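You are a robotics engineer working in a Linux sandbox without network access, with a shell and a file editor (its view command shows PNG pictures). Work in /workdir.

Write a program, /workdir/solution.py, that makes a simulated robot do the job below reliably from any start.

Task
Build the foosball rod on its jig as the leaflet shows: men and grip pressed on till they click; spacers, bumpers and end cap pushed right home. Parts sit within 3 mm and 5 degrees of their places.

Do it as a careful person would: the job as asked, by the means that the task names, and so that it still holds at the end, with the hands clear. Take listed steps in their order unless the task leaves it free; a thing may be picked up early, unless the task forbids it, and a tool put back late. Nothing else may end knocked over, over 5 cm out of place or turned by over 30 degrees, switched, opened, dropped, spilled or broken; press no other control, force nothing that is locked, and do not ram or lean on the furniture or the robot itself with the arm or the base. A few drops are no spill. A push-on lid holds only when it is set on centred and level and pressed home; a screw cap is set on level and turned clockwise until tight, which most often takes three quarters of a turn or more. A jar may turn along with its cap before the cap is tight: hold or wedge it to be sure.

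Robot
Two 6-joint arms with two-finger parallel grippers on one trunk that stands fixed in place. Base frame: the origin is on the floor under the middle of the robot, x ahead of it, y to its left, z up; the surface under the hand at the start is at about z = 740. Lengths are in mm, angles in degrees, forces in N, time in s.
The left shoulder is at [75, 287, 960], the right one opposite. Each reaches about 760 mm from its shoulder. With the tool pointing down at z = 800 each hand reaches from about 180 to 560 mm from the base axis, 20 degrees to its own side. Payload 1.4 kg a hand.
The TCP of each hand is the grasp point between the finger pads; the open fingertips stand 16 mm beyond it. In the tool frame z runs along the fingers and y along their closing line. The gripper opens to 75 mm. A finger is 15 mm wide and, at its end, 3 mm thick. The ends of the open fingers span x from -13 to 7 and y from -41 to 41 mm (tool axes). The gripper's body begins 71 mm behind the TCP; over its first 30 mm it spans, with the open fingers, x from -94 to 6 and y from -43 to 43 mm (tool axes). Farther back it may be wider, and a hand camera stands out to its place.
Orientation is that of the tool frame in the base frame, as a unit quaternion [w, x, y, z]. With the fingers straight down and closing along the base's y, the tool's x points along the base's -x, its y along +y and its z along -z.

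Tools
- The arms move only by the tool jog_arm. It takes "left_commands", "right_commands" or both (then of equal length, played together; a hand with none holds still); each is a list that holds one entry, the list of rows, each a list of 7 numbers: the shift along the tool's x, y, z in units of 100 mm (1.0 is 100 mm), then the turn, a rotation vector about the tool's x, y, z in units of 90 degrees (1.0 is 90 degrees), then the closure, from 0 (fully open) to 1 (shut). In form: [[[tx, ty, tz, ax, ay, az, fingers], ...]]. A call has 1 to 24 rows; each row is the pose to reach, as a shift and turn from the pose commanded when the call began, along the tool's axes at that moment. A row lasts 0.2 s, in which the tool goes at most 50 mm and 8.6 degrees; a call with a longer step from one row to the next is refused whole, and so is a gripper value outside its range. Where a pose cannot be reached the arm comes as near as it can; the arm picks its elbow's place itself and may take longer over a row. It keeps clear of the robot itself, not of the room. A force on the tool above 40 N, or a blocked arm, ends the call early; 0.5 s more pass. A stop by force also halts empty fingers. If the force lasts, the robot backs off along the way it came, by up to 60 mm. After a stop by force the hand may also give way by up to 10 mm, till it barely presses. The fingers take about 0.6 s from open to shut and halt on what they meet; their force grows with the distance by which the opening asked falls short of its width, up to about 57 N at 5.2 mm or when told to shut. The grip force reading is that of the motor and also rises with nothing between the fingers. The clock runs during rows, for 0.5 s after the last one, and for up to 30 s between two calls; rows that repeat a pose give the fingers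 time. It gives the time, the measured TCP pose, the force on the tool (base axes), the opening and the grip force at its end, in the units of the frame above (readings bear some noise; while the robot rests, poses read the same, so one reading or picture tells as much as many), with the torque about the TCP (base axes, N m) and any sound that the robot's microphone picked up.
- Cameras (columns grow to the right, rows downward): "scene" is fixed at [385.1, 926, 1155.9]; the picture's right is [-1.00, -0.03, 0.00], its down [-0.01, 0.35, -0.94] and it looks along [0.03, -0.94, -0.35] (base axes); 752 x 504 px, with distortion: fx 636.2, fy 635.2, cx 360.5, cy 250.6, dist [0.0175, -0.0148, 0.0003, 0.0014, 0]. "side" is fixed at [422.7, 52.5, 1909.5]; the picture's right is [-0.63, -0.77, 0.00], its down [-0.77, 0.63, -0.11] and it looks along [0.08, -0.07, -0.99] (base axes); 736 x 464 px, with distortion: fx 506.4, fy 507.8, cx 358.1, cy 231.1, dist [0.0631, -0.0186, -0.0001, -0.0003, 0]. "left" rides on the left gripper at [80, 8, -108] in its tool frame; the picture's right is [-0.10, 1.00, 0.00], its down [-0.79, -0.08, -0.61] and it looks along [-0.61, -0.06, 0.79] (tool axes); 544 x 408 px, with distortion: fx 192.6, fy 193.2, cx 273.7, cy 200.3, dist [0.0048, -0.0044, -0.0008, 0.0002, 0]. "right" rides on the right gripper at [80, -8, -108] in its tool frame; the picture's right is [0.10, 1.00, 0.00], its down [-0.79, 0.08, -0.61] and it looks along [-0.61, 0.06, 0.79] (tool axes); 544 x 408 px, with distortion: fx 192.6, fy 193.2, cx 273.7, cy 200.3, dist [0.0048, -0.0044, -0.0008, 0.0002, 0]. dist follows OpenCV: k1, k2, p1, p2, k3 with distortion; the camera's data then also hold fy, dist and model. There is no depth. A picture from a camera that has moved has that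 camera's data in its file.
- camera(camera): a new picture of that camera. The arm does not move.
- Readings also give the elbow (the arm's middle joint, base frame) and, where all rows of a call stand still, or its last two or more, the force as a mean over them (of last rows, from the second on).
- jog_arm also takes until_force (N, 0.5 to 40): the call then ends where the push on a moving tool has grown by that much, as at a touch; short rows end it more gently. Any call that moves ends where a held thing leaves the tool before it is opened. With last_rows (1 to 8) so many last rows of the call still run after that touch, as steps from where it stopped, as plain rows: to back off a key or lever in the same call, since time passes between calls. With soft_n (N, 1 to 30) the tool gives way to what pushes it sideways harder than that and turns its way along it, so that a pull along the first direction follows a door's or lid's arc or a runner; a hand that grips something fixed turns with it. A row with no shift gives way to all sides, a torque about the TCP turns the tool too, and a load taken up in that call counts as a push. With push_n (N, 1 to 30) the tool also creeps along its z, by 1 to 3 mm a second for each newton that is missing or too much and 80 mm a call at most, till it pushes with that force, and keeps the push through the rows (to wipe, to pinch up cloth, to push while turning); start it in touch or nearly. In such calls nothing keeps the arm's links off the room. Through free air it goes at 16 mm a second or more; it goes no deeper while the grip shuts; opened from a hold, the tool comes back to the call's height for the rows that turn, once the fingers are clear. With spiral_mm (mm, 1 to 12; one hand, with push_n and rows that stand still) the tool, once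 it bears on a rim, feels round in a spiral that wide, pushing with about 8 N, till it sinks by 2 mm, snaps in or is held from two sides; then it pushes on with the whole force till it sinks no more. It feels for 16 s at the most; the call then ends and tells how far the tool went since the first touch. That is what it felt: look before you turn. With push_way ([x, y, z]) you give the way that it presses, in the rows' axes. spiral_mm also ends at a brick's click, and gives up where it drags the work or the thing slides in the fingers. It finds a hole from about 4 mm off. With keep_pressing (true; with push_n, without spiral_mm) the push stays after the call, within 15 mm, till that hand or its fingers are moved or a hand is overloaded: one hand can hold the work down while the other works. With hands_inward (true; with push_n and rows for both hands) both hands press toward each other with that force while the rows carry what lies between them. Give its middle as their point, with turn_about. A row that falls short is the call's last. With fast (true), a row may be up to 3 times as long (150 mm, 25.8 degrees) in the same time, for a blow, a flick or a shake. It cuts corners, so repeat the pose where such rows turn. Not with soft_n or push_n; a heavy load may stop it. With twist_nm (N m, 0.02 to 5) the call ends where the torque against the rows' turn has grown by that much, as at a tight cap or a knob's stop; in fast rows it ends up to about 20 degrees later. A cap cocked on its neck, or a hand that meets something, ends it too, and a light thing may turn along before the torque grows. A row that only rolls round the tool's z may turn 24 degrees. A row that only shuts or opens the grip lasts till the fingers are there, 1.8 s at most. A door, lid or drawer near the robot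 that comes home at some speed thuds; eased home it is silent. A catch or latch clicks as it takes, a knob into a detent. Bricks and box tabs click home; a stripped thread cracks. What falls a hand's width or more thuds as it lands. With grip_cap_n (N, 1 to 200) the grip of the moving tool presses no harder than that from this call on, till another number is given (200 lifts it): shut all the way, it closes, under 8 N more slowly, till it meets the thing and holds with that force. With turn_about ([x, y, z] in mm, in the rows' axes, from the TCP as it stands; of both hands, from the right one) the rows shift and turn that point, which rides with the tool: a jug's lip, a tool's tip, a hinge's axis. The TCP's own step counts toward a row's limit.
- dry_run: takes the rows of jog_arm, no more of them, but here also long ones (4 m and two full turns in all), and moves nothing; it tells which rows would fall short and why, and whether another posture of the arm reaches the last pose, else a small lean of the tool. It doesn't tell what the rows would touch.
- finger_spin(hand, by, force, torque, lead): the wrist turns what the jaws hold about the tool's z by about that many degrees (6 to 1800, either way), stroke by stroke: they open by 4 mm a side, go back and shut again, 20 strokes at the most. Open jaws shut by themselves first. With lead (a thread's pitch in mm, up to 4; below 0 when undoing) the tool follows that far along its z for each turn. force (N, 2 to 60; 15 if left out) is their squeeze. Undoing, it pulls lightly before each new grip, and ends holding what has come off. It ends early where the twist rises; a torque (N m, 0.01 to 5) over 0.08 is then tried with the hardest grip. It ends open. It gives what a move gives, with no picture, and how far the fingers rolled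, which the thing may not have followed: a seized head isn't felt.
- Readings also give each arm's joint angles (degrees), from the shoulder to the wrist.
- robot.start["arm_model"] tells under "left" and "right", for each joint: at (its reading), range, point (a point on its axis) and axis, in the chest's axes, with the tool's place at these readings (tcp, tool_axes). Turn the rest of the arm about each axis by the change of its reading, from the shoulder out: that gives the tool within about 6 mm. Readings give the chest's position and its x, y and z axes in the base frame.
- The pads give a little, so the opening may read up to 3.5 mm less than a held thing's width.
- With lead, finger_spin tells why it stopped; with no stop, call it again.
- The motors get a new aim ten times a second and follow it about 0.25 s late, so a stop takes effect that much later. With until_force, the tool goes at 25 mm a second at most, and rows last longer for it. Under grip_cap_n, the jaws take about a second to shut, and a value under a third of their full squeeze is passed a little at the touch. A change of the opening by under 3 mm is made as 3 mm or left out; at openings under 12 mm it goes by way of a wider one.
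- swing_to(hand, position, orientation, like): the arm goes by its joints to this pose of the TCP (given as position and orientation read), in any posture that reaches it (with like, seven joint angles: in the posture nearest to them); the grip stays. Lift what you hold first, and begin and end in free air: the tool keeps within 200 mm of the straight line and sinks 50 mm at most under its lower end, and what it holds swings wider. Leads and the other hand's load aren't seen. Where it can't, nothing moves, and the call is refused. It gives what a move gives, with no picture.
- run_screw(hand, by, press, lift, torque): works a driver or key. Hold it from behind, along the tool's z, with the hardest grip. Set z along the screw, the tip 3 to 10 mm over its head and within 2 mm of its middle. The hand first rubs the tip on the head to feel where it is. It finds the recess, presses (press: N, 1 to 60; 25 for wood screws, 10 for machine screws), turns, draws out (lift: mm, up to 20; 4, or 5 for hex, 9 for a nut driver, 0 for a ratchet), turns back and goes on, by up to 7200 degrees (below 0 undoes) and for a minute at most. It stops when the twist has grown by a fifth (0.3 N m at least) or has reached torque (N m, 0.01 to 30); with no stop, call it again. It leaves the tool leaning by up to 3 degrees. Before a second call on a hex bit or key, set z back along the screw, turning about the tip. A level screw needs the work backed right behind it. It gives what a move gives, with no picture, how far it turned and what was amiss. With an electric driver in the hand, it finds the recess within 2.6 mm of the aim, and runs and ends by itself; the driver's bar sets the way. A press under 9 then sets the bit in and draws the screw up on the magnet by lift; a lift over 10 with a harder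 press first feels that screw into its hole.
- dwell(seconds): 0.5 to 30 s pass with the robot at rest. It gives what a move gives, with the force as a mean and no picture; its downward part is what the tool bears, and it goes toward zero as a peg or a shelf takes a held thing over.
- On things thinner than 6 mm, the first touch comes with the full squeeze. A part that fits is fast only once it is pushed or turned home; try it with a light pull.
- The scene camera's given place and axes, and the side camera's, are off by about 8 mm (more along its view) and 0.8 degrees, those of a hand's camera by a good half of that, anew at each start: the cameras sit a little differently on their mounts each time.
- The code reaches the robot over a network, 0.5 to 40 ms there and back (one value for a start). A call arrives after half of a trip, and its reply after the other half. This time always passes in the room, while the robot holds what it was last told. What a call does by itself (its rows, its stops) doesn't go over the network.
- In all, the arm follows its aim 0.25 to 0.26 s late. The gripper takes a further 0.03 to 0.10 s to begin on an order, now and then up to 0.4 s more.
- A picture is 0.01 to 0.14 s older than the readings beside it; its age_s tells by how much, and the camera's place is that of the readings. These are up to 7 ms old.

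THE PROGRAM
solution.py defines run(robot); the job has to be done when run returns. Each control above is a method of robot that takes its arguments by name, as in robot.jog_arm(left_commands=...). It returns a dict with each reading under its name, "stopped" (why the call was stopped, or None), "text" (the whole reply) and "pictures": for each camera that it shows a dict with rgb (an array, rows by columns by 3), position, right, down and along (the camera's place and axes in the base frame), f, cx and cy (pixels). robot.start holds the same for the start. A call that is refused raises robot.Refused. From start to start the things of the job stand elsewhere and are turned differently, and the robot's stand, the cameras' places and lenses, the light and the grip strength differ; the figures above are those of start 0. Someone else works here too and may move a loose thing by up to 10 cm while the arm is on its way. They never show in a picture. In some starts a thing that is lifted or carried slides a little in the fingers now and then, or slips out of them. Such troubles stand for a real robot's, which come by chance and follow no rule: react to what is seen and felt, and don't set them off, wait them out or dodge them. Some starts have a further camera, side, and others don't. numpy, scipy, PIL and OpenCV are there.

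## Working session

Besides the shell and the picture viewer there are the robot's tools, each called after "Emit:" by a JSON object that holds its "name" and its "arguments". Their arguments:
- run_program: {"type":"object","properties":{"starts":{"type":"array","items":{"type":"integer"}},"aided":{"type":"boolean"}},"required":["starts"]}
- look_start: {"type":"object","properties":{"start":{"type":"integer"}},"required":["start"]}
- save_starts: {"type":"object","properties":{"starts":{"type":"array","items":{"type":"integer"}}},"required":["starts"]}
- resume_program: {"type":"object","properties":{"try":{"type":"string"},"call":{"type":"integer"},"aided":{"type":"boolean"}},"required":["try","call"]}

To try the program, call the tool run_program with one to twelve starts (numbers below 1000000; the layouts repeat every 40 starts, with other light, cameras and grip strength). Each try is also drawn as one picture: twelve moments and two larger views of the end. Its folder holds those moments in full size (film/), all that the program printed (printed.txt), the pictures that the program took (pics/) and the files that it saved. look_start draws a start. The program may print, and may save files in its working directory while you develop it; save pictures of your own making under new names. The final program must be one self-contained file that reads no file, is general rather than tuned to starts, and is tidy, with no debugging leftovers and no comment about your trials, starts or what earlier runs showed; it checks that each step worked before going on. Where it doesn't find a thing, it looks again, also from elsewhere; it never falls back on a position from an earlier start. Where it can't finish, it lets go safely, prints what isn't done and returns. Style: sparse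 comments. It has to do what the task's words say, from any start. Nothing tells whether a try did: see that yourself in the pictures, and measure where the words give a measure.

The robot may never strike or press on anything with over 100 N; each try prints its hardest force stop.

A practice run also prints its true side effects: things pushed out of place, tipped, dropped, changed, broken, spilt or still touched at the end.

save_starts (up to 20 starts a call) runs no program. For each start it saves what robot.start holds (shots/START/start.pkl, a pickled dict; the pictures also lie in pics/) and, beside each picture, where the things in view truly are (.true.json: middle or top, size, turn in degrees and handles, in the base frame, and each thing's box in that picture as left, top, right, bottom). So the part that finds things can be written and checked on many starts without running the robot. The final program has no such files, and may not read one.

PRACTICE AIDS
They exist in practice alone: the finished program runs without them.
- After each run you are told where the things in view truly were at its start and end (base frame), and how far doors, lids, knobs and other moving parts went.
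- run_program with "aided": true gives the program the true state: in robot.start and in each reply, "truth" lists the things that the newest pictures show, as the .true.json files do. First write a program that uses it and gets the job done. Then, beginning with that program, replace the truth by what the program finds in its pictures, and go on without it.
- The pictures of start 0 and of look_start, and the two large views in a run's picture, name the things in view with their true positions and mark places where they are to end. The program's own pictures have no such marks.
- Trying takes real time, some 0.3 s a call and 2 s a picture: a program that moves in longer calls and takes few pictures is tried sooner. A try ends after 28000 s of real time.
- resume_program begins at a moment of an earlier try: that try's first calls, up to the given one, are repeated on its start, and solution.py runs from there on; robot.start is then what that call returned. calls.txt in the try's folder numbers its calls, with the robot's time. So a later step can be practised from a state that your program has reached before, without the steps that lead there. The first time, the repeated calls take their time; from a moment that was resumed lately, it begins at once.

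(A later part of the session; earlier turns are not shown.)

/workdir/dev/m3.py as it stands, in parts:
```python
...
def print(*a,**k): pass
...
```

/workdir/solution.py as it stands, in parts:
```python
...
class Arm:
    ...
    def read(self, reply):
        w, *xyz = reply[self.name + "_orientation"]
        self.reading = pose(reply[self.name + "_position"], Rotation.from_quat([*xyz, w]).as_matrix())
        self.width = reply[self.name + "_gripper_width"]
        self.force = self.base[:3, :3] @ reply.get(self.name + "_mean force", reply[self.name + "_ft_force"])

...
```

```bash
cd /workdir && sed -n 1,420p solution.py
```

```text
"""Builds the foosball rod on its jig with two soft arms, guided by edge fits of known shapes."""
import functools
import itertools

import cv2
import numpy as np
from scipy import ndimage
from scipy.linalg import block_diag
from scipy.optimize import linear_sum_assignment
from scipy.spatial import ConvexHull
from scipy.spatial.transform import Rotation

EX, EY, EZ = np.eye(3)
ORIGIN = np.zeros(3)
SIDE = {"left": 1, "right": -1}
norm = np.linalg.norm


class Trouble(Exception):
    """A step did not go as it should."""


# ---------------------------------------------------------------- poses (mm, degrees; also in stacks)

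def turn(vector):
    vector = np.radians(np.asarray(vector, float))
    return Rotation.from_rotvec(vector.reshape(-1, 3)).as_matrix().reshape(vector.shape + (3,))


def rotvec(R):
    return np.degrees(Rotation.from_matrix(R[..., :3, :3].reshape(-1, 3, 3)).as_rotvec()).reshape(R.shape[:-2] + (3,))


def pose(p=ORIGIN, R=np.eye(3)):
    p = np.asarray(p, float)
    M = np.zeros(np.broadcast_shapes(p.shape[:-1], R.shape[:-2]) + (4, 4))
    M[..., :3, :3], M[..., :3, 3], M[..., 3, 3] = R[..., :3, :3], p, 1
    return M


def spin(axis, angle):
    return pose(R=turn(np.multiply.outer(angle, axis)))


def rx(angle):
    return spin(EX, angle)


def ry(angle):
    return spin(EY, angle)


def rz(angle):
    return spin(EZ, angle)


def place(M):
    return M[..., :3, 3]


def inv(M):
    R = np.swapaxes(M[..., :3, :3], -1, -2)
    return pose(-(R @ M[..., :3, 3:])[..., 0], R)


def carry(M, points):
    points = np.asarray(points, float)
    return points @ np.swapaxes(M[..., :3, :3], -1, -2) + (place(M) if points.ndim == 1 else place(M)[..., None, :])


def shifted(M, d):
    return pose(place(M) + d, M)


def twist(x, centre):
    """The motion that shifts by x[:3] and turns by x[3:] about centre."""
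    R = turn(x[..., 3:6])
    return pose(centre + x[..., :3] - R @ centre, R)


def gap(A, B):
    """Shift and turn, in world axes, that take pose B to pose A."""
    return np.concatenate([place(A) - place(B), rotvec(A @ inv(B))], -1)


def nudged(M, x):
    x = np.asarray(x, float)
    return pose(place(M) + x[..., :3], turn(x[..., 3:]) @ M[..., :3, :3])


def unit(v):
    return v / np.maximum(norm(v, axis=-1, keepdims=True), 1e-9)


def angle(x, y):
    return np.degrees(np.arctan2(y, x))


def wrap(a):
    return (a + 180) % 360 - 180


def cos(a):
    return np.cos(np.radians(a))


def sin(a):
    return np.sin(np.radians(a))


def spread(shift, tilt, axes=np.eye(3)):
    """Covariance of a twist from its standard deviations along the given axes."""
    A = np.kron(np.eye(2), axes[:3, :3])
    return A @ np.diag(np.r_[np.broadcast_to(shift, 3), np.broadcast_to(tilt, 3)] ** 2) @ A.T


def grid(*axes):
    return np.array(list(itertools.product(*axes)), float)


DOWN = ry(180)

# ---------------------------------------------------------------- arm kinematics

LIMITS = np.array([[-140, 140], [-80, 112], [20, 170], [-86, 86], [6, 174], [-116, 116]])


def links(q, s):
    """Frames of the six joints and of the tool, in the base frame; s is 1 for the left arm, -1 for the right."""
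    q = np.moveaxis(q, -1, 0)
    steps = (pose([60, 300 * s, 960], rz(-s * q[0])), pose([20, 0, 0], ry(q[1])), pose([0, 0, 264], ry(q[2] - 90)),
             pose([245, 0, 60], ry(q[3])), pose([74, 0, 0], rz(s * (q[4] - 90))), pose([35.3, 0, 0], rx(-s * q[5])),
             pose([131, 0, -44], ry(90)))
    return list(itertools.accumulate(steps, np.matmul))


def joint_axes(frames, s):
    return np.stack([F[..., :3, :3] @ a for F, a in zip(frames, (-s * EZ, EY, EY, EY, s * EZ, -s * EX))], -2)


def off_trunk(q, s):
    """The mm by which the wrist, the gripper and its camera stay clear of the beam that bears the arms."""
    frames = links(q, s)
    centres = [place(frames[3]), place(frames[4]), carry(frames[-1], [-37, 0, -60]), carry(frames[-1], [80, 0, -110])]
    x, _, z = np.moveaxis(np.stack(centres, -2), -1, 0)
    return (np.hypot(np.maximum(x - 169, 0), np.maximum(np.abs(z - 819) - 32, 0)) - [52, 37, 77, 26]).min(-1)


def joints(M, s):
    """Joint angles, elbow up, for a tool pose, and the mm of reach to spare."""
    wx, wy, wz = np.moveaxis(carry(M, [-44, 0, -166.3]) - [60, 300 * s, 960], -1, 0)
    yaw = angle(wx, wy)
    R = rz(-yaw) @ M
    pitch, swing = angle(R[..., 0, 2], -R[..., 2, 2]), np.degrees(np.arcsin(np.clip(R[..., 1, 2], -1, 1)))
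    x, z = np.hypot(wx, wy) - 20 - 74 * cos(pitch), wz + 74 * sin(pitch)
    d, fore = np.hypot(x, z), np.hypot(245, 60)
    bend = np.degrees(np.arccos(np.clip((d * d - 264 ** 2 - fore ** 2) / (2 * 264 * fore), -1, 1)))
    shoulder = angle(z, x) - angle(264 + fore * cos(bend), fore * sin(bend))
    elbow = bend + angle(245, 60)
    R = rz(-swing) @ ry(-pitch) @ R
    return np.stack([-s * yaw, shoulder, elbow, wrap(pitch - shoulder - elbow + 90), 90 + s * swing,
                     -s * angle(R[..., 1, 1], R[..., 2, 1])], -1), 264 + fore - d


# ---------------------------------------------------------------- shapes and their edges

TABLE, WOOD, RED, WHITE, BLACK, STEEL, FINGER = range(7)
CONTRASTS = (BLACK, FINGER), (WHITE,), (RED,), (STEEL,)
SWELL = np.array([0.4, 0.4, 0.3, 1.0])  # pixels by which blur and sheen may shift such edges


def box(x0, x1, y0, y1, z0, z1):
    return grid((x0, x1), (y0, y1), (z0, z1))


def circle(r, z, n=24):
    a = np.arange(n) * 360 / n
    return np.c_[r * cos(a), r * sin(a), np.full(n, float(z))]


def cylinder(r, z0, z1, n=24):
    return np.r_[circle(r, z0, n), circle(r, z1, n)]


class Shape:
    """Convex parts as (corners, material) and flat marks as (corners, normal, material)."""

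    def __init__(self, parts, marks=(), step=1.5):
        corners, edges, self.planes = [], [], []
        count = 0
        for points, _ in parts:
            hull = ConvexHull(points)
            n = hull.equations[:, :3]
            self.planes.append(hull.equations[np.unique(np.round(hull.equations, 3) + 0.0, axis=0, return_index=True)[1]])
            for i, (simplex, others) in enumerate(zip(hull.simplices, hull.neighbors)):
                for k, j in enumerate(others):
                    if j > i and n[i] @ n[j] < 0.9995:
                        edges.append((*(np.delete(simplex, k) + count), *n[i], *n[j], -1))
            corners.append(points)
            count += len(points)
        for points, normal, material in marks:
            edges += [(count + i, count + (i + 1) % len(points), *normal, *normal, material) for i in range(len(points))]
            corners.append(points)
            count += len(points)
        self.parts, self.material = zip(*parts)
        self.corners = np.vstack(corners)
        self.middles = np.array([(p.min(0) + p.max(0)) / 2 for p in self.parts])
        self.radii = np.array([norm(p - c, axis=1).max() for p, c in zip(self.parts, self.middles)])
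        self.hull = self.corners[ConvexHull(self.corners).vertices]
        edges = np.array(edges)
        a, b = self.corners[edges[:, :2].T.astype(int)]
        pieces = np.ceil(norm(b - a, axis=1) / step).astype(int)
        which = np.repeat(np.arange(len(edges)), pieces)
        share = np.concatenate([(np.arange(k) + 0.5) / k for k in pieces])[:, None]
        self.points, self.tangents = a[which] + share * (b - a)[which], unit(b - a)[which]
        self.lengths = (norm(b - a, axis=1) / pieces)[which]
        self.n1, self.n2, self.mark = edges[which, 2:5], edges[which, 5:8], edges[which, 8].astype(int)
        self.smooth = ((self.n1 * self.n2).sum(1) > 0.86) & (self.mark < 0)
        self.lot = np.arange(len(which)) * 0.618034 % 1


def cast(bodies, eye, rays):
    """Distance, material and normal of the first hit of each unit ray on (shape, pose) bodies."""
    best, material, normal = np.full(len(rays), np.inf), np.zeros(len(rays), int), np.tile(EZ, (len(rays), 1))
    for shape, M in bodies:
        start, local = (eye - place(M)) @ M[:3, :3], rays @ M[:3, :3]
        to = shape.middles - start
        near = (to ** 2).sum(1) - np.maximum(local @ to.T, 0) ** 2 < shape.radii ** 2
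        for k in np.flatnonzero(near.any(0)):
            i, planes = np.flatnonzero(near[:, k]), shape.planes[k]
            slope = local[i] @ planes[:, :3].T + 1e-12
            t = -(planes[:, :3] @ start + planes[:, 3]) / slope
            entries = np.where(slope < 0, t, -np.inf)
            entry = entries.max(1)
            hit = (entry > 0) & (entry < np.where(slope > 0, t, np.inf).min(1)) & (entry < best[i])
            i = i[hit]
            best[i], material[i], normal[i] = entry[hit], shape.material[k], planes[entries[hit].argmax(1), :3] @ M[:3, :3].T
    return best, material, normal


class View:
    """A picture with its lens, the camera's pose, the bodies in its way and the channels in which edges are sought."""

    def __init__(self, picture):
        self.rgb = picture["rgb"]
        self.f = np.array([picture["f"], picture.get("fy", picture["f"])])
        self.c = np.array([picture["cx"], picture["cy"]])
        self.dist = np.asarray(picture.get("dist", np.zeros(5)), float)
        u, _, v = np.linalg.svd(np.array([picture["right"], picture["down"], picture["along"]]).T)
        self.pose = pose(picture["position"], u @ v)
        self.size = np.array(self.rgb.shape[1::-1])
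        self.hand = []
        r, g, b = np.moveaxis(cv2.GaussianBlur(self.rgb.astype(np.float32), (0, 0), 0.6), 2, 0)
        self.light = (r + g + b) / 3
        level = np.percentile(self.light, 70)
        self.bright = np.log(self.light + 0.6 * level)
        self.red = (r - 1.6 * g + 0.6 * b) / (r + 0.15 * level)
        self.warm = (r - b) / (self.light + 0.4 * level)
        self.blue = np.log(b + 0.6 * level)
        gx, gy = (cv2.Sobel(self.bright, cv2.CV_32F, *d) / 8 for d in ((1, 0), (0, 1)))
        self.grain = [cv2.GaussianBlur(c / (gx * gx + gy * gy + 0.02 ** 2), (0, 0), 1.5) for c in (gx * gx - gy * gy, 2 * gx * gy)]

    @property
    def eye(self):
        return place(self.pose)

    def free(self):
        """1 at the pixels that the hand doesn't hide."""
        return 1 - cv2.dilate(self.outline(self.hand), np.ones((5, 5))).astype(np.float32)

    def project(self, points):
        p = (points - self.eye) @ self.pose[:3, :3]
        z = np.maximum(p[..., 2], 1e-3)
        x, y = np.clip(p[..., 0] / z, -2.5, 2.5), np.clip(p[..., 1] / z, -2.5, 2.5)
        k1, k2, p1, p2, k3 = self.dist
        s = np.minimum(x * x + y * y, 1.1 * ((self.size / self.f / 2) ** 2).sum())
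        radial = 1 + s * (k1 + s * (k2 + s * k3))
        return np.stack([x * radial + 2 * p1 * x * y + p2 * (s + 2 * x * x),
                         y * radial + 2 * p2 * x * y + p1 * (s + 2 * y * y)], -1) * self.f + self.c

    def rays(self, pixels):
        K = np.array([[self.f[0], 0, self.c[0]], [0, self.f[1], self.c[1]], [0, 0, 1]])
        xy = cv2.undistortPoints(np.asarray(pixels, float).reshape(-1, 1, 2), K, self.dist)[:, 0]
        return unit(np.c_[xy, np.ones(len(xy))]) @ self.pose[:3, :3].T

    def inside(self, pixels, margin=2):
        return ((pixels > margin) & (pixels < self.size - 1 - margin)).all(-1)

    def sample(self, channel, pixels):
        count = pixels.size // 2
        rows = np.resize(pixels.astype(np.float32), (count // 1024 + 1, 1024, 2))
        values = cv2.remap(channel, rows, None, cv2.INTER_LINEAR, borderMode=cv2.BORDER_REPLICATE)
        return values.ravel()[:count].reshape(pixels.shape[:-1])

    def lined_up(self, pixels, across):
        """From -1 to 1, how well the picture's lines at those pixels have the given normals."""
        u, v = np.moveaxis(across, -1, 0)
        a, b = (self.sample(channel, pixels) for channel in self.grain)
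        return (a * (u * u - v * v) + b * 2 * u * v) * self.inside(pixels)

    def outline(self, bodies):
        """The pixels that the bodies cover."""
        mask = np.zeros(self.rgb.shape[:2], np.uint8)
        for shape, M in bodies:
            for part in shape.parts:
                points = carry(M, part)
                if ((points - self.eye) @ self.pose[:3, 2]).min() > 1:
                    cv2.fillConvexPoly(mask, cv2.convexHull(np.round(self.project(points) * 8).astype(np.int32)), 1, shift=3)
        return mask


class Edges:
    """The visible edge points of some bodies, with the material on either side of each."""

    def __init__(self, view, bodies, others=(), spacing=2.5, most=900):
        eye, found = view.eye, []
        for shape, M in bodies:
            to_eye = carry(inv(M), eye) - shape.points
            a, b = (shape.n1 * to_eye).sum(1) > 0, (shape.n2 * to_eye).sum(1) > 0
            i = np.flatnonzero(np.where(shape.smooth, a != b, a | b))
            p = carry(M, shape.points[i])
            uv = view.project(p)
            along = view.project(p + 0.2 * shape.tangents[i] @ M[:3, :3].T) - uv
            size = norm(along, axis=1) * 5 * shape.lengths[i]
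            keep = view.inside(uv) & ((p - eye) @ view.pose[:3, 2] > 15)
            found.append(np.c_[p, uv, unit(along), shape.lot[i] / (size + 1e-9), shape.mark[i]][keep])
        found = np.vstack(found)
        found = found[found[:, 7] < 1 / spacing]
        found = found[np.argsort(found[:, 7])[:most * 4]]
        everything = [*bodies, *others, *view.hand]
        depth = norm(found[:, :3] - eye, axis=1)
        found = found[cast(everything, eye, unit(found[:, :3] - eye))[0] > depth - 0.35][:int(most * 1.5)]
        uv, across, mark = found[:, 3:5], found[:, [6, 5]] * [1, -1], found[:, 8].astype(int)
        sides, keep = np.zeros((len(found), 2), int), np.zeros(len(found), bool)
        if len(found):
            (t0, m0, n0), (t1, m1, n1) = (cast(everything, eye, view.rays(uv + s * across)) for s in (-0.8, 0.8))
            jump = np.abs(np.minimum(t0, 1e4) - np.minimum(t1, 1e4)) > 0.06 * norm(found[:, :3] - eye, axis=1)
            # Marks run anticlockwise round their normal, which tells the side they lie on.
            sides = np.c_[m0, np.where(mark >= 0, mark, m1)]
            keep = (m0 != m1) | ((n0 * n1).sum(1) < 0.85) | jump | (mark >= 0)
            keep &= ~np.isin(sides, (BLACK, FINGER)).all(1)
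        keep &= np.cumsum(keep) <= most
        self.view, self.points, self.uv, self.across, self.sides = view, found[keep, :3], uv[keep], across[keep], sides[keep]

    def slopes(self, centre):
        """Pixels that each point moves across its edge per unit of twist about centre."""
        view = self.view
        p = carry(inv(view.pose), self.points)
        n = self.across * view.f
        g = np.c_[n, -(n * p[:, :2]).sum(1) / p[:, 2]] / p[:, 2:] @ view.pose[:3, :3].T
        return np.c_[g, np.radians(np.cross(self.points - centre, g))]

    def swells(self):
        """Pixels that each point moves when the thing of each contrast looks a pixel fatter than it is."""
        side = np.stack([np.isin(self.sides, materials).astype(int) @ [1, -1] for materials in CONTRASTS], 1)
        return side * (np.cumsum(side != 0, 1) == 1)

    def strengths(self, offsets):
        """How much like its edge the picture is at each of the half-pixel offsets across it."""
        view = self.view
        t = np.r_[offsets[0] - 0.5, offsets, offsets[-1] + 0.5]
        pixels = self.uv[:, None] + t[:, None] * self.across[:, None]
        along = self.across[:, None, ::-1] * [1, -1]

        def rise(channel, rows):
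            v = sum(view.sample(channel, pixels[rows] + k * along[rows]) for k in (-1, 0, 1)) / 3
            return v[:, 2:] - v[:, :-2]

        out = np.zeros((len(pixels), len(offsets)), np.float32)
        sides = self.swells()
        for side, channel, scale in zip(sides.T, (view.bright, view.blue, view.red, view.warm), (0.07, -0.1, -0.05, 0.06)):
            rows = side != 0
            if rows.any():
                out[rows] = np.maximum(rise(channel, rows) * side[rows, None] / scale, 0)
        rows = ~sides.any(1)
        if rows.any():
            out[rows] = np.abs(rise(view.bright, rows)) / 0.035
        return out * view.inside(pixels[:, 1:-1], 0)


def peaks(edges, reach=4):
    """Offsets and weights of the edge-like peaks across each point, of no weight where there is none."""
    t = np.arange(-reach - 0.5, reach + 1, 0.5)
    s = np.vstack([e.strengths(t) for e in edges])
    a, b, c = s[:, :-2], s[:, 1:-1], s[:, 2:]
    top = (b > a) & (b >= c) & (b > 0.2)
    return t[1:-1] + 0.25 * (a - c) / np.minimum(a - 2 * b + c, -1e-6) * top, top * b ** 2 / (1 + b ** 1.5)


def search(edges, J, cov, rng):
    """The twist within the prior that lays most edge points on edges, by narrowing random trials."""
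    some = rng.permutation(len(J))[:400]
    root = np.linalg.cholesky(cov + 1e-8 * np.eye(6))
    J = (J[some] @ root).astype(np.float32)
    wide = np.percentile(norm(J, axis=1), 80)
    if wide < 0.7:
        return np.zeros(6)
    reach = min(np.ceil(3 * wide) + 2, 70)
    t = np.arange(-reach, reach + 0.5, 0.5)
    s = np.vstack([e.strengths(t) for e in edges])[some] ** 2
    s = s / (1 + s)
    s = s - ndimage.uniform_filter1d(s, 31, axis=1, mode="nearest") * 0.7
    rows = np.arange(len(s)) * len(t)
    trials, scale = rng.standard_normal((4000, 6)) * 1.2, 1.0
    for _ in range(9):
        scale *= 0.6
        blur = max(1.0, wide * scale * 0.6)
        smooth = ndimage.gaussian_filter1d(s, blur, axis=1, mode="constant").ravel() * blur ** 0.5
        at = np.clip((trials.astype(np.float32) @ J.T - t[0]) * 2 + 0.5, 0, len(t) - 1).astype(np.int32)
        best = trials[np.argsort(0.4 * (trials ** 2).sum(1) - smooth[at + rows].sum(1))[:40]]
        if wide * scale < 0.3:
            break
        a, b, c = best[rng.integers(40, size=(3, 1200))]
        trials = np.r_[best, a + (b - c) * 0.5 + rng.standard_normal((1200, 6)) * scale * 0.3]
    return root @ best[0]


class Fit:
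    """Moves bodies as one, within a prior on their twist about centre, till their edges match the views."""
```

```bash
cd /workdir && grep -l "Traceback\|Error" runs/*/log.txt 2>/dev/null | tail -20; for f in $(grep -l "Traceback\|Error" runs/03*/log.txt 2>/dev/null); do echo == $f; grep -B3 "Error" $f | tail -4; done; python3 - <<'EOF'
import ast,re
src=open('/workdir/solution.py').read()
t=ast.parse(src)
names=set(re.findall(r'\w+',src))
from collections import Counter
c=Counter(re.findall(r'\w+',src))
for n in ast.walk(t):
    if isinstance(n,(ast.FunctionDef,ast.ClassDef)) and c[n.name]<2 and n.name not in('run','__init__'): print('unused def',n.name)
    if isinstance(n,ast.FunctionDef):
        st={x.id for x in ast.walk(n) if isinstance(x,ast.Name) and isinstance(x.ctx,ast.Store)}
        ld={x.id for x in ast.walk(n) if isinstance(x,ast.Name) and isinstance(x.ctx,ast.Load)}
        args={a.arg for a in n.args.args}
        u=(st|args)-ld-{'_','self'}
        if u: print(n.name,u)
for n in t.body:
    if isinstance(n,ast.Assign):
        for x in ast.walk(n):
            if isinstance(x,ast.Name) and isinstance(x.ctx,ast.Store) and c[x.id]<2: print('unused const',x.id)
EOF
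```

```text
runs/020_start10/log.txt
runs/020_start15/log.txt
unused const TABLE
```

```bash
cd /workdir && grep -n "#" solution.py | grep -v "# ------" | cut -c1-170
```

```text
169:SWELL = np.array([0.4, 0.4, 0.3, 1.0])  # pixels by which blur and sheen may shift such edges
339:            # Marks run anticlockwise round their normal, which tells the side they lie on.
443:                # Neighbouring points err together, so many of them count for few.
458:# Its origin is on the table under the middle nest; x points to the men's heads and y along the rod.
533:# Sections of a finger in the tool's frame: z, x of its back edge, thickness.
555:# Base shift and tilt, joint offsets, joint sag, tool error, and the error that is left at this posture.
558:STIFFNESS = np.array([80, 80, 80, 10, 10, 10])  # N m a radian
559:LAG = np.array([0.1, 0.38, 0.06, 0.06, 0.2, 0.1])  # degrees that friction holds each joint back
788:PIVOT = np.array([0, 0, 9.0])  # where the pads bear on a held thing
959:    # Round things bounce and roll away if they fall, so they are carried low and slowly.
1038:        # Differences between the channels aren't changed by sheen.
1218:    # On the open table there is nothing to lean on.
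1252:        # The outline alone leaves a stubby tube's axis in doubt, so one near its cradle is also tried as that would hold it.
1540:        # A miss in free air tells how far the robot's commanded pose has strayed from the one kept here.
1617:FLEX = 0.47  # mm a newton by which the readings run ahead of a tool that pushes
1655:        # Laid on its side, it may roll.
1697:            # What rolls is pushed only along its axis or inward, away from the table's edges.
1785:            # A soft arm that bears down creeps outward, so the shell starts short of its place and is swept over it.
1853:            # The rod mirrors the wood, which blurs its edges, so its pins have a say too.
2004:            # The rod's end alone doesn't tell its distance, so the hand first sights the jig from there.
2071:                # A sheen makes a tube look farther than it is, so it may also still sit as it was grasped.
2093:        # The rod guides the tube, so the hand keeps its own line and holds a ring loosely enough to let it right itself.
2109:                # A ring that sticks on the way is cocked, and comes free when it is rocked round or else taken anew.
2116:            # Leaning down a little keeps the men in their nests.
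2126:                # Where the wrist can't keep up enough force, it can still give a short jab.
```

```bash
cd /workdir && wc -l solution.py && grep -n "doesn't come up" solution.py && grep -c "#D\|checkpoint\|pickle" solution.py; cp -r src src_bak_040; cp solution.py solution_final_040.py; ls runs | tail -3
```

```text
2230 solution.py
1574:            self.lose(self.let_go(arm), "doesn't come up")
0
039_start203
039_start204
039_start205
```

Emit:
{"name": "run_program", "arguments": {"starts": [206,207,208,209,210,211,214,215,216,217,220,221]}}

```text
start 206: the program ran to its end; ended at 1265 s after 870 calls; force stops 0; side effects: none; picture: runs/040_start206/film.png
truly, at the start (base frame, mm): plain man shell middle [623.0, 479.0, 747.0], turned -144.0 degrees; plain man shell middle [642.0, 303.0, 747.0], turned 81.0 degrees; plain man shell middle [498.0, 232.0, 747.0], turned -105.0 degrees; plain man shell middle [481.0, 103.0, 747.0], turned -58.0 degrees; plain man shell middle [481.0, 18.0, 747.0], turned -84.0 degrees; spare foosball rod middle [729.0, -30.0, 770.0], turned 0.0 degrees; spacer ring middle [464.0, 353.0, 758.0], turned 176.0 degrees; rod bumper middle [509.0, 394.0, 758.0], turned 0.0 degrees; rod end cap middle [524.0, 365.0, 768.0], turned 90.0 degrees; spacer ring middle [460.0, -390.0, 769.0], turned 1.0 degrees; rod bumper middle [458.0, -458.0, 771.0], turned -51.0 degrees; striped man shell middle [478.0, -50.0, 747.0], turned -95.0 degrees; striped man shell middle [479.0, -140.0, 747.0], turned 85.0 degrees; striped man shell middle [601.0, -427.0, 747.0], turned 148.0 degrees; striped man shell middle [487.0, -251.0, 747.0], turned -105.0 degrees; striped man shell middle [425.0, -424.0, 747.0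], turned 8.0 degrees
truly, at the end (base frame, mm): plain man shell middle [627.0, -30.0, 781.0], turned -90.0 degrees; plain man shell middle [627.0, 90.0, 781.0], turned -90.0 degrees; plain man shell middle [627.0, 210.0, 781.0], turned -90.0 degrees; plain man shell middle [628.0, -150.0, 781.0], turned -90.0 degrees; plain man shell middle [628.0, -270.0, 781.0], turned -90.0 degrees; spare foosball rod middle [645.0, -29.0, 788.0], turned -180.0 degrees; spacer ring middle [645.0, 232.0, 787.0], turned -180.0 degrees; rod bumper middle [644.0, 247.0, 787.0], turned 0.0 degrees; rod end cap middle [644.0, 430.0, 787.0], turned -180.0 degrees; spacer ring middle [646.0, -290.0, 787.0], turned -180.0 degrees; rod bumper middle [646.0, -305.0, 787.0], turned 0.0 degrees; striped man shell middle [628.0, -150.0, 795.0], turned -90.0 degrees; striped man shell middle [627.0, 90.0, 795.0], turned -89.0 degrees; striped man shell middle [627.0, 210.0, 795.0], turned -89.0 degrees; striped man shell middle [628.0, -270.0, 795.0], turned -89.0 degrees; striped man shell middle [627.0, -30.0, 795.0], turned -90.0 degrees
Trouble with the striped shells: the striped shell wasn't between the jaws.
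Trouble with the right bumper: the bumper sits badly in the hand.

start 207: the program ran to its end; ended at 1012 s after 677 calls; force stops 0; side effects: none; picture: runs/040_start207/film.png
truly, at the start (base frame, mm): plain man shell middle [633.0, 304.0, 747.0], turned 106.0 degrees; plain man shell middle [608.0, 461.0, 747.0], turned 153.0 degrees; plain man shell middle [494.0, 201.0, 747.0], turned 27.0 degrees; plain man shell middle [480.0, 103.0, 747.0], turned -92.0 degrees; plain man shell middle [487.0, 43.0, 747.0], turned -77.0 degrees; spare foosball rod middle [729.0, -30.0, 770.0], turned 0.0 degrees; spacer ring middle [460.0, 335.0, 769.0], turned 180.0 degrees; rod bumper middle [460.0, 390.0, 769.0], turned -28.0 degrees; rod end cap middle [524.0, 367.0, 768.0], turned -180.0 degrees; spacer ring middle [477.0, -413.0, 758.0], turned -7.0 degrees; rod bumper middle [460.0, -450.0, 769.0], turned 24.0 degrees; striped man shell middle [468.0, -75.0, 747.0], turned -78.0 degrees; striped man shell middle [485.0, -142.0, 747.0], turned -89.0 degrees; striped man shell middle [470.0, -193.0, 747.0], turned -88.0 degrees; striped man shell middle [495.0, -273.0, 747.0], turned -81.0 degrees; striped man shell middle [664.0, -446.0, 747.0], turned 176.0 degrees
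truly, at the end (base frame, mm): plain man shell middle [627.0, -150.0, 781.0], turned -90.0 degrees; plain man shell middle [627.0, -30.0, 781.0], turned -90.0 degrees; plain man shell middle [627.0, 90.0, 781.0], turned -90.0 degrees; plain man shell middle [628.0, 210.0, 781.0], turned -90.0 degrees; plain man shell middle [627.0, -270.0, 781.0], turned -90.0 degrees; spare foosball rod middle [645.0, -29.0, 788.0], turned 180.0 degrees; spacer ring middle [645.0, 232.0, 787.0], turned 180.0 degrees; rod bumper middle [646.0, 247.0, 787.0], turned 180.0 degrees; rod end cap middle [646.0, 429.0, 787.0], turned 180.0 degrees; spacer ring middle [644.0, -290.0, 787.0], turned 0.0 degrees; rod bumper middle [644.0, -305.0, 787.0], turned 0.0 degrees; striped man shell middle [628.0, 210.0, 795.0], turned -90.0 degrees; striped man shell middle [627.0, 90.0, 795.0], turned -89.0 degrees; striped man shell middle [627.0, -270.0, 795.0], turned -89.0 degrees; striped man shell middle [627.0, -150.0, 795.0], turned -90.0 degrees; striped man shell middle [627.0, -30.0, 795.0], turned -90.0 degrees
Trouble with the rod: the striped shell can't be made out in the hand.

start 208: the program ran to its end; ended at 939 s after 645 calls; force stops 0; side effects: none; picture: runs/040_start208/film.png
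truly, at the start (base frame, mm): plain man shell middle [554.0, 558.0, 747.0], turned 167.0 degrees; plain man shell middle [382.0, 401.0, 747.0], turned 47.0 degrees; plain man shell middle [373.0, 279.0, 747.0], turned -95.0 degrees; plain man shell middle [388.0, 216.0, 747.0], turned -90.0 degrees; plain man shell middle [375.0, 164.0, 747.0], turned -96.0 degrees; spare foosball rod middle [629.0, 120.0, 770.0], turned 0.0 degrees; spacer ring middle [364.0, 510.0, 749.0], turned 101.0 degrees; rod bumper middle [400.0, 540.0, 758.0], turned -8.0 degrees; rod end cap middle [424.0, 515.0, 768.0], turned 90.0 degrees; spacer ring middle [360.0, -245.0, 769.0], turned 0.0 degrees; rod bumper middle [357.0, -338.0, 754.0], turned 114.0 degrees; striped man shell middle [381.0, 91.0, 747.0], turned -85.0 degrees; striped man shell middle [391.0, -13.0, 747.0], turned -89.0 degrees; striped man shell middle [352.0, -92.0, 747.0], turned 53.0 degrees; striped man shell middle [536.0, -271.0, 747.0], turned 129.0 degrees; striped man shell middle [396.0, -180.0, 747.0], turned 99.0 degrees
truly, at the end (base frame, mm): plain man shell middle [528.0, -120.0, 781.0], turned -90.0 degrees; plain man shell middle [527.0, 240.0, 781.0], turned -90.0 degrees; plain man shell middle [527.0, 360.0, 781.0], turned -90.0 degrees; plain man shell middle [527.0, 0.0, 781.0], turned -90.0 degrees; plain man shell middle [527.0, 120.0, 781.0], turned -90.0 degrees; spare foosball rod middle [545.0, 121.0, 788.0], turned -180.0 degrees; spacer ring middle [544.0, 382.0, 787.0], turned 0.0 degrees; rod bumper middle [545.0, 397.0, 787.0], turned 0.0 degrees; rod end cap middle [544.0, 579.0, 787.0], turned -180.0 degrees; spacer ring middle [545.0, -140.0, 787.0], turned 0.0 degrees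; rod bumper middle [546.0, -155.0, 787.0], turned 0.0 degrees; striped man shell middle [527.0, 240.0, 795.0], turned -90.0 degrees; striped man shell middle [527.0, 120.0, 795.0], turned -90.0 degrees; striped man shell middle [528.0, -120.0, 795.0], turned -90.0 degrees; striped man shell middle [527.0, 360.0, 795.0], turned -89.0 degrees; striped man shell middle [527.0, 0.0, 795.0], turned -90.0 degrees

start 209: the program ran to its end; ended at 941 s after 639 calls; force stops 0; side effects: none; picture: runs/040_start209/film.png
truly, at the start (base frame, mm): plain man shell middle [506.0, 229.0, 747.0], turned -98.0 degrees; plain man shell middle [478.0, 157.0, 747.0], turned -93.0 degrees; plain man shell middle [445.0, 57.0, 747.0], turned 163.0 degrees; plain man shell middle [637.0, 334.0, 747.0], turned -11.0 degrees; plain man shell middle [479.0, -96.0, 747.0], turned -77.0 degrees; spare foosball rod middle [729.0, -80.0, 770.0], turned 0.0 degrees; spacer ring middle [466.0, 303.0, 758.0], turned -162.0 degrees; rod bumper middle [460.0, 340.0, 769.0], turned -28.0 degrees; rod end cap middle [524.0, 315.0, 768.0], turned 90.0 degrees; spacer ring middle [460.0, -445.0, 769.0], turned 0.0 degrees; rod bumper middle [460.0, -500.0, 769.0], turned 24.0 degrees; striped man shell middle [481.0, -165.0, 747.0], turned -90.0 degrees; striped man shell middle [417.0, -435.0, 747.0], turned -1.0 degrees; striped man shell middle [487.0, -254.0, 747.0], turned -83.0 degrees; striped man shell middle [497.0, -335.0, 747.0], turned -91.0 degrees; striped man shell middle [667.0, -425.0, 747.0], turned 81.0 degrees
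truly, at the end (base frame, mm): plain man shell middle [627.0, 40.0, 781.0], turned -90.0 degrees; plain man shell middle [627.0, -200.0, 781.0], turned -90.0 degrees; plain man shell middle [627.0, 160.0, 781.0], turned -90.0 degrees; plain man shell middle [627.0, -80.0, 781.0], turned -90.0 degrees; plain man shell middle [627.0, -320.0, 781.0], turned -90.0 degrees; spare foosball rod middle [645.0, -79.0, 788.0], turned 180.0 degrees; spacer ring middle [645.0, 182.0, 787.0], turned -180.0 degrees; rod bumper middle [645.0, 198.0, 787.0], turned -180.0 degrees; rod end cap middle [645.0, 380.0, 787.0], turned 180.0 degrees; spacer ring middle [645.0, -340.0, 787.0], turned 0.0 degrees; rod bumper middle [645.0, -355.0, 787.0], turned 0.0 degrees; striped man shell middle [627.0, -80.0, 795.0], turned -90.0 degrees; striped man shell middle [627.0, 40.0, 795.0], turned -91.0 degrees; striped man shell middle [627.0, -320.0, 795.0], turned -90.0 degrees; striped man shell middle [627.0, -200.0, 795.0], turned -90.0 degrees; striped man shell middle [627.0, 160.0, 795.0], turned -90.0 degrees
Trouble with the striped shells: the striped shell isn't where it was expected.

start 210: the program ran to its end; ended at 1000 s after 714 calls; force stops 0; side effects: none; picture: runs/040_start210/film.png
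truly, at the start (base frame, mm): plain man shell middle [560.0, 411.0, 747.0], turned -111.0 degrees; plain man shell middle [476.0, 326.0, 747.0], turned -83.0 degrees; plain man shell middle [457.0, 240.0, 747.0], turned 77.0 degrees; plain man shell middle [484.0, 166.0, 747.0], turned -76.0 degrees; plain man shell middle [494.0, 105.0, 747.0], turned -92.0 degrees; spare foosball rod middle [729.0, 70.0, 770.0], turned 0.0 degrees; spacer ring middle [460.0, 435.0, 769.0], turned 180.0 degrees; rod bumper middle [489.0, 506.0, 754.0], turned 40.0 degrees; rod end cap middle [524.0, 465.0, 768.0], turned 90.0 degrees; spacer ring middle [460.0, -295.0, 769.0], turned 0.0 degrees; rod bumper middle [460.0, -350.0, 769.0], turned 24.0 degrees; striped man shell middle [486.0, 41.0, 747.0], turned 81.0 degrees; striped man shell middle [629.0, -334.0, 747.0], turned 35.0 degrees; striped man shell middle [462.0, -54.0, 747.0], turned -143.0 degrees; striped man shell middle [492.0, -150.0, 747.0], turned -94.0 degrees; striped man shell middle [477.0, -216.0, 747.0], turned -95.0 degrees
truly, at the end (base frame, mm): plain man shell middle [627.0, 310.0, 781.0], turned -90.0 degrees; plain man shell middle [627.0, 190.0, 781.0], turned -90.0 degrees; plain man shell middle [628.0, -50.0, 781.0], turned -90.0 degrees; plain man shell middle [627.0, 70.0, 781.0], turned -90.0 degrees; plain man shell middle [628.0, -170.0, 781.0], turned -90.0 degrees; spare foosball rod middle [645.0, 71.0, 788.0], turned -180.0 degrees; spacer ring middle [644.0, 332.0, 787.0], turned -180.0 degrees; rod bumper middle [645.0, 347.0, 787.0], turned 0.0 degrees; rod end cap middle [644.0, 529.0, 787.0], turned -180.0 degrees; spacer ring middle [646.0, -190.0, 787.0], turned 0.0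 degrees; rod bumper middle [646.0, -205.0, 787.0], turned 0.0 degrees; striped man shell middle [627.0, 70.0, 795.0], turned -90.0 degrees; striped man shell middle [627.0, 189.0, 795.0], turned -89.0 degrees; striped man shell middle [627.0, 310.0, 795.0], turned -90.0 degrees; striped man shell middle [628.0, -50.0, 795.0], turned -90.0 degrees; striped man shell middle [628.0, -170.0, 795.0], turned -90.0 degrees
Trouble with the plain shells: the plain shell slipped out of the hand.

start 211: the program ran to its end; ended at 1033 s after 718 calls; force stops 0; side effects: none; picture: runs/040_start211/film.png
truly, at the start (base frame, mm): plain man shell middle [495.0, 343.0, 747.0], turned 112.0 degrees; plain man shell middle [517.0, 448.0, 747.0], turned 97.0 degrees; plain man shell middle [392.0, 234.0, 747.0], turned 105.0 degrees; plain man shell middle [388.0, 145.0, 747.0], turned -91.0 degrees; plain man shell middle [371.0, 51.0, 747.0], turned -91.0 degrees; spare foosball rod middle [629.0, 20.0, 770.0], turned 0.0 degrees; spacer ring middle [373.0, 401.0, 758.0], turned -180.0 degrees; rod bumper middle [360.0, 440.0, 769.0], turned -28.0 degrees; rod end cap middle [424.0, 415.0, 768.0], turned 90.0 degrees; spacer ring middle [365.0, -361.0, 758.0], turned 5.0 degrees; rod bumper middle [360.0, -400.0, 769.0], turned 24.0 degrees; striped man shell middle [379.0, -14.0, 747.0], turned -94.0 degrees; striped man shell middle [381.0, -91.0, 747.0], turned -92.0 degrees; striped man shell middle [395.0, -152.0, 747.0], turned -102.0 degrees; striped man shell middle [390.0, -250.0, 747.0], turned -80.0 degrees; striped man shell middle [551.0, -349.0, 747.0], turned 139.0 degrees
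truly, at the end (base frame, mm): plain man shell middle [527.0, -100.0, 781.0], turned -90.0 degrees; plain man shell middle [527.0, 20.0, 781.0], turned -90.0 degrees; plain man shell middle [527.0, -220.0, 781.0], turned -90.0 degrees; plain man shell middle [527.0, 140.0, 781.0], turned -90.0 degrees; plain man shell middle [527.0, 260.0, 781.0], turned -90.0 degrees; spare foosball rod middle [545.0, 21.0, 788.0], turned 180.0 degrees; spacer ring middle [545.0, 282.0, 787.0], turned -180.0 degrees; rod bumper middle [545.0, 297.0, 787.0], turned -180.0 degrees; rod end cap middle [544.0, 480.0, 787.0], turned 179.0 degrees; spacer ring middle [545.0, -240.0, 787.0], turned 0.0 degrees; rod bumper middle [545.0, -255.0, 787.0], turned 0.0 degrees; striped man shell middle [527.0, 260.0, 795.0], turned -90.0 degrees; striped man shell middle [527.0, -220.0, 795.0], turned -90.0 degrees; striped man shell middle [527.0, 20.0, 795.0], turned -90.0 degrees; striped man shell middle [527.0, -100.0, 795.0], turned -90.0 degrees; striped man shell middle [527.0, 140.0, 795.0], turned -90.0 degrees
Trouble with the plain shells: the plain shell isn't where it was expected.

start 214: the program ran to its end; ended at 992 s after 694 calls; force stops 0; side effects: none; picture: runs/040_start214/film.png
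truly, at the start (base frame, mm): plain man shell middle [376.0, 375.0, 747.0], turned -111.0 degrees; plain man shell middle [523.0, 487.0, 747.0], turned 4.0 degrees; plain man shell middle [392.0, 282.0, 747.0], turned -85.0 degrees; plain man shell middle [389.0, 210.0, 747.0], turned -93.0 degrees; plain man shell middle [397.0, 144.0, 747.0], turned -86.0 degrees; spare foosball rod middle [629.0, 120.0, 770.0], turned 0.0 degrees; spacer ring middle [360.0, 485.0, 769.0], turned 180.0 degrees; rod bumper middle [360.0, 549.0, 769.0], turned 179.0 degrees; rod end cap middle [424.0, 515.0, 768.0], turned 90.0 degrees; spacer ring middle [362.0, -266.0, 758.0], turned -5.0 degrees; rod bumper middle [360.0, -300.0, 769.0], turned 24.0 degrees; striped man shell middle [396.0, 89.0, 747.0], turned -87.0 degrees; striped man shell middle [393.0, -18.0, 747.0], turned -146.0 degrees; striped man shell middle [569.0, -226.0, 747.0], turned 111.0 degrees; striped man shell middle [402.0, -111.0, 747.0], turned -86.0 degrees; striped man shell middle [382.0, -175.0, 747.0], turned -101.0 degrees
truly, at the end (base frame, mm): plain man shell middle [527.0, 240.0, 781.0], turned -90.0 degrees; plain man shell middle [527.0, 120.0, 781.0], turned -90.0 degrees; plain man shell middle [527.0, 360.0, 781.0], turned -90.0 degrees; plain man shell middle [528.0, 0.0, 781.0], turned -90.0 degrees; plain man shell middle [528.0, -120.0, 781.0], turned -90.0 degrees; spare foosball rod middle [545.0, 121.0, 788.0], turned -180.0 degrees; spacer ring middle [545.0, 382.0, 787.0], turned -180.0 degrees; rod bumper middle [544.0, 397.0, 787.0], turned 0.0 degrees; rod end cap middle [544.0, 580.0, 787.0], turned -180.0 degrees; spacer ring middle [546.0, -140.0, 787.0], turned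 0.0 degrees; rod bumper middle [545.0, -156.0, 787.0], turned 180.0 degrees; striped man shell middle [527.0, 240.0, 795.0], turned -90.0 degrees; striped man shell middle [527.0, 120.0, 795.0], turned -90.0 degrees; striped man shell middle [527.0, 360.0, 795.0], turned -90.0 degrees; striped man shell middle [528.0, 0.0, 795.0], turned -90.0 degrees; striped man shell middle [528.0, -120.0, 795.0], turned -89.0 degrees
Trouble with the plain shells: the plain shell isn't where it was expected.
Trouble with the left bumper: the bumper slipped out of the hand.

start 215: the program ran to its end; ended at 1072 s after 747 calls; force stops 0; side effects: none; picture: runs/040_start215/film.png
truly, at the start (base frame, mm): plain man shell middle [568.0, 440.0, 747.0], turned 125.0 degrees; plain man shell middle [409.0, 64.0, 747.0], turned -100.0 degrees; plain man shell middle [412.0, 180.0, 747.0], turned 73.0 degrees; plain man shell middle [574.0, 295.0, 747.0], turned -103.0 degrees; plain man shell middle [430.0, 5.0, 747.0], turned -89.0 degrees; spare foosball rod middle [679.0, -30.0, 770.0], turned 0.0 degrees; spacer ring middle [443.0, 329.0, 758.0], turned 176.0 degrees; rod bumper middle [450.0, 394.0, 758.0], turned -23.0 degrees; rod end cap middle [474.0, 365.0, 768.0], turned 171.0 degrees; spacer ring middle [410.0, -395.0, 769.0], turned 0.0 degrees; rod bumper middle [410.0, -450.0, 769.0], turned 24.0 degrees; striped man shell middle [448.0, -57.0, 747.0], turned -99.0 degrees; striped man shell middle [427.0, -141.0, 747.0], turned 100.0 degrees; striped man shell middle [430.0, -224.0, 747.0], turned 60.0 degrees; striped man shell middle [615.0, -423.0, 747.0], turned -180.0 degrees; striped man shell middle [436.0, -329.0, 747.0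], turned -92.0 degrees
truly, at the end (base frame, mm): plain man shell middle [577.0, -30.0, 781.0], turned -90.0 degrees; plain man shell middle [577.0, 90.0, 781.0], turned -90.0 degrees; plain man shell middle [578.0, -150.0, 781.0], turned -90.0 degrees; plain man shell middle [577.0, 210.0, 781.0], turned -90.0 degrees; plain man shell middle [578.0, -270.0, 781.0], turned -90.0 degrees; spare foosball rod middle [595.0, -29.0, 788.0], turned -180.0 degrees; spacer ring middle [594.0, 232.0, 787.0], turned -180.0 degrees; rod bumper middle [595.0, 248.0, 787.0], turned 0.0 degrees; rod end cap middle [594.0, 429.0, 787.0], turned -180.0 degrees; spacer ring middle [596.0, -290.0, 787.0], turned 0.0 degrees; rod bumper middle [596.0, -305.0, 787.0], turned 0.0 degrees; striped man shell middle [578.0, -150.0, 795.0], turned -90.0 degrees; striped man shell middle [577.0, -30.0, 795.0], turned -90.0 degrees; striped man shell middle [577.0, 90.0, 795.0], turned -89.0 degrees; striped man shell middle [577.0, 210.0, 795.0], turned -90.0 degrees; striped man shell middle [578.0, -270.0, 795.0], turned -89.0 degrees

start 216: the program ran to its end; ended at 875 s after 595 calls; force stops 0; side effects: none; picture: runs/040_start216/film.png
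truly, at the start (base frame, mm): plain man shell middle [542.0, 368.0, 747.0], turned -63.0 degrees; plain man shell middle [412.0, 305.0, 747.0], turned 138.0 degrees; plain man shell middle [425.0, 195.0, 747.0], turned -91.0 degrees; plain man shell middle [442.0, 124.0, 747.0], turned -100.0 degrees; plain man shell middle [452.0, 61.0, 747.0], turned -92.0 degrees; spare foosball rod middle [679.0, 20.0, 770.0], turned 0.0 degrees; spacer ring middle [414.0, 401.0, 758.0], turned -174.0 degrees; rod bumper middle [450.0, 443.0, 758.0], turned -18.0 degrees; rod end cap middle [474.0, 415.0, 768.0], turned 178.0 degrees; spacer ring middle [428.0, -362.0, 758.0], turned 0.0 degrees; rod bumper middle [410.0, -400.0, 769.0], turned 24.0 degrees; striped man shell middle [429.0, -16.0, 747.0], turned -84.0 degrees; striped man shell middle [439.0, -91.0, 747.0], turned -94.0 degrees; striped man shell middle [428.0, -142.0, 747.0], turned -89.0 degrees; striped man shell middle [439.0, -210.0, 747.0], turned -94.0 degrees; striped man shell middle [363.0, -315.0, 747.0], turned -176.0 degrees
truly, at the end (base frame, mm): plain man shell middle [577.0, 140.0, 781.0], turned -90.0 degrees; plain man shell middle [577.0, -100.0, 781.0], turned -90.0 degrees; plain man shell middle [577.0, 260.0, 781.0], turned -90.0 degrees; plain man shell middle [577.0, 20.0, 781.0], turned -90.0 degrees; plain man shell middle [578.0, -220.0, 781.0], turned -90.0 degrees; spare foosball rod middle [595.0, 21.0, 788.0], turned 0.0 degrees; spacer ring middle [594.0, 282.0, 787.0], turned 0.0 degrees; rod bumper middle [594.0, 297.0, 787.0], turned 0.0 degrees; rod end cap middle [594.0, 479.0, 787.0], turned -180.0 degrees; spacer ring middle [595.0, -240.0, 787.0], turned 0.0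 degrees; rod bumper middle [595.0, -256.0, 787.0], turned 1.0 degrees; striped man shell middle [577.0, 260.0, 795.0], turned -90.0 degrees; striped man shell middle [577.0, 140.0, 795.0], turned -90.0 degrees; striped man shell middle [577.0, 20.0, 795.0], turned -90.0 degrees; striped man shell middle [577.0, -100.0, 795.0], turned -90.0 degrees; striped man shell middle [578.0, -220.0, 795.0], turned -89.0 degrees

start 217: the program ran to its end; ended at 998 s after 698 calls; force stops 0; side effects: none; picture: runs/040_start217/film.png
truly, at the start (base frame, mm): plain man shell middle [450.0, 447.0, 747.0], turned -170.0 degrees; plain man shell middle [485.0, 222.0, 747.0], turned -2.0 degrees; plain man shell middle [492.0, 75.0, 747.0], turned 132.0 degrees; plain man shell middle [612.0, 312.0, 747.0], turned -23.0 degrees; plain man shell middle [472.0, -69.0, 747.0], turned -84.0 degrees; spare foosball rod middle [729.0, -80.0, 770.0], turned 0.0 degrees; spacer ring middle [460.0, 285.0, 769.0], turned 180.0 degrees; rod bumper middle [461.0, 307.0, 761.0], turned -89.0 degrees; rod end cap middle [524.0, 315.0, 768.0], turned 90.0 degrees; spacer ring middle [460.0, -445.0, 769.0], turned 0.0 degrees; rod bumper middle [459.0, -502.0, 769.0], turned 0.0 degrees; striped man shell middle [483.0, -126.0, 747.0], turned -85.0 degrees; striped man shell middle [469.0, -196.0, 747.0], turned -89.0 degrees; striped man shell middle [494.0, -266.0, 747.0], turned 104.0 degrees; striped man shell middle [625.0, -439.0, 747.0], turned 53.0 degrees; striped man shell middle [494.0, -368.0, 747.0], turned 99.0 degrees
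truly, at the end (base frame, mm): plain man shell middle [627.0, 40.0, 781.0], turned -90.0 degrees; plain man shell middle [627.0, 160.0, 781.0], turned -90.0 degrees; plain man shell middle [628.0, -200.0, 781.0], turned -90.0 degrees; plain man shell middle [627.0, -80.0, 781.0], turned -90.0 degrees; plain man shell middle [628.0, -320.0, 781.0], turned -90.0 degrees; spare foosball rod middle [645.0, -79.0, 788.0], turned 0.0 degrees; spacer ring middle [645.0, 182.0, 787.0], turned 179.0 degrees; rod bumper middle [645.0, 198.0, 787.0], turned -180.0 degrees; rod end cap middle [644.0, 379.0, 787.0], turned 180.0 degrees; spacer ring middle [645.0, -340.0, 787.0], turned 0.0 degrees; rod bumper middle [645.0, -355.0, 787.0], turned 0.0 degrees; striped man shell middle [628.0, -200.0, 795.0], turned -90.0 degrees; striped man shell middle [628.0, -320.0, 795.0], turned -90.0 degrees; striped man shell middle [627.0, 40.0, 795.0], turned -90.0 degrees; striped man shell middle [627.0, 160.0, 795.0], turned -90.0 degrees; striped man shell middle [627.0, -80.0, 795.0], turned -89.0 degrees
Trouble with the striped shells: the striped shell isn't where it was expected.

start 220: the program ran to its end; ended at 865 s after 616 calls; force stops 0; side effects: none; picture: runs/040_start220/film.png
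truly, at the start (base frame, mm): plain man shell middle [421.0, 365.0, 747.0], turned 98.0 degrees; plain man shell middle [445.0, 284.0, 747.0], turned -88.0 degrees; plain man shell middle [437.0, 191.0, 747.0], turned -96.0 degrees; plain man shell middle [540.0, 493.0, 747.0], turned -174.0 degrees; plain man shell middle [440.0, 115.0, 747.0], turned -83.0 degrees; spare foosball rod middle [679.0, 70.0, 770.0], turned 0.0 degrees; spacer ring middle [410.0, 435.0, 769.0], turned 180.0 degrees; rod bumper middle [452.0, 496.0, 758.0], turned 3.0 degrees; rod end cap middle [474.0, 465.0, 768.0], turned 177.0 degrees; spacer ring middle [421.0, -312.0, 758.0], turned 11.0 degrees; rod bumper middle [410.0, -350.0, 769.0], turned 24.0 degrees; striped man shell middle [445.0, 38.0, 747.0], turned -79.0 degrees; striped man shell middle [428.0, -88.0, 747.0], turned -78.0 degrees; striped man shell middle [577.0, -400.0, 747.0], turned -12.0 degrees; striped man shell middle [437.0, -179.0, 747.0], turned -93.0 degrees; striped man shell middle [613.0, -266.0, 747.0], turned -27.0 degrees
truly, at the end (base frame, mm): plain man shell middle [578.0, -50.0, 781.0], turned -90.0 degrees; plain man shell middle [577.0, 190.0, 781.0], turned -90.0 degrees; plain man shell middle [577.0, 70.0, 781.0], turned -90.0 degrees; plain man shell middle [577.0, 310.0, 781.0], turned -90.0 degrees; plain man shell middle [578.0, -170.0, 781.0], turned -90.0 degrees; spare foosball rod middle [595.0, 71.0, 788.0], turned -180.0 degrees; spacer ring middle [595.0, 332.0, 787.0], turned -180.0 degrees; rod bumper middle [595.0, 347.0, 787.0], turned 0.0 degrees; rod end cap middle [594.0, 529.0, 787.0], turned -180.0 degrees; spacer ring middle [596.0, -190.0, 787.0], turned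 0.0 degrees; rod bumper middle [596.0, -205.0, 787.0], turned 1.0 degrees; striped man shell middle [577.0, 310.0, 795.0], turned -90.0 degrees; striped man shell middle [577.0, 70.0, 795.0], turned -90.0 degrees; striped man shell middle [578.0, -170.0, 795.0], turned -89.0 degrees; striped man shell middle [578.0, -50.0, 795.0], turned -89.0 degrees; striped man shell middle [577.0, 190.0, 795.0], turned -90.0 degrees

start 221: the program ran to its end; ended at 1130 s after 768 calls; force stops 0; side effects: none; picture: runs/040_start221/film.png
truly, at the start (base frame, mm): plain man shell middle [527.0, 383.0, 747.0], turned -122.0 degrees; plain man shell middle [439.0, 221.0, 747.0], turned -105.0 degrees; plain man shell middle [433.0, 142.0, 747.0], turned -79.0 degrees; plain man shell middle [421.0, 57.0, 747.0], turned -87.0 degrees; plain man shell middle [437.0, -1.0, 747.0], turned -89.0 degrees; spare foosball rod middle [679.0, -30.0, 770.0], turned 0.0 degrees; spacer ring middle [410.0, 335.0, 769.0], turned 180.0 degrees; rod bumper middle [450.0, 367.0, 758.0], turned 2.0 degrees; rod end cap middle [474.0, 365.0, 768.0], turned -5.0 degrees; spacer ring middle [410.0, -395.0, 769.0], turned 0.0 degrees; rod bumper middle [416.0, -419.0, 761.0], turned -81.0 degrees; striped man shell middle [430.0, -51.0, 747.0], turned -93.0 degrees; striped man shell middle [445.0, -123.0, 747.0], turned -89.0 degrees; striped man shell middle [430.0, -185.0, 747.0], turned -88.0 degrees; striped man shell middle [582.0, -404.0, 747.0], turned 155.0 degrees; striped man shell middle [408.0, -280.0, 747.0], turned 164.0 degrees
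truly, at the end (base frame, mm): plain man shell middle [577.0, 90.0, 781.0], turned -90.0 degrees; plain man shell middle [577.0, 210.0, 781.0], turned -90.0 degrees; plain man shell middle [577.0, -30.0, 781.0], turned -90.0 degrees; plain man shell middle [578.0, -150.0, 781.0], turned -90.0 degrees; plain man shell middle [578.0, -270.0, 781.0], turned -90.0 degrees; spare foosball rod middle [595.0, -29.0, 788.0], turned -180.0 degrees; spacer ring middle [594.0, 232.0, 787.0], turned 0.0 degrees; rod bumper middle [594.0, 247.0, 787.0], turned 0.0 degrees; rod end cap middle [594.0, 430.0, 787.0], turned 12.0 degrees; spacer ring middle [596.0, -290.0, 787.0], turned 0.0 degrees; rod bumper middle [596.0, -305.0, 787.0], turned 1.0 degrees; striped man shell middle [577.0, 211.0, 795.0], turned -90.0 degrees; striped man shell middle [577.0, 91.0, 795.0], turned -90.0 degrees; striped man shell middle [577.0, -29.0, 795.0], turned -91.0 degrees; striped man shell middle [578.0, -150.0, 795.0], turned -89.0 degrees; striped man shell middle [578.0, -269.0, 795.0], turned -90.0 degrees
Trouble with the left spacer: the spacer slipped out of the hand.
```

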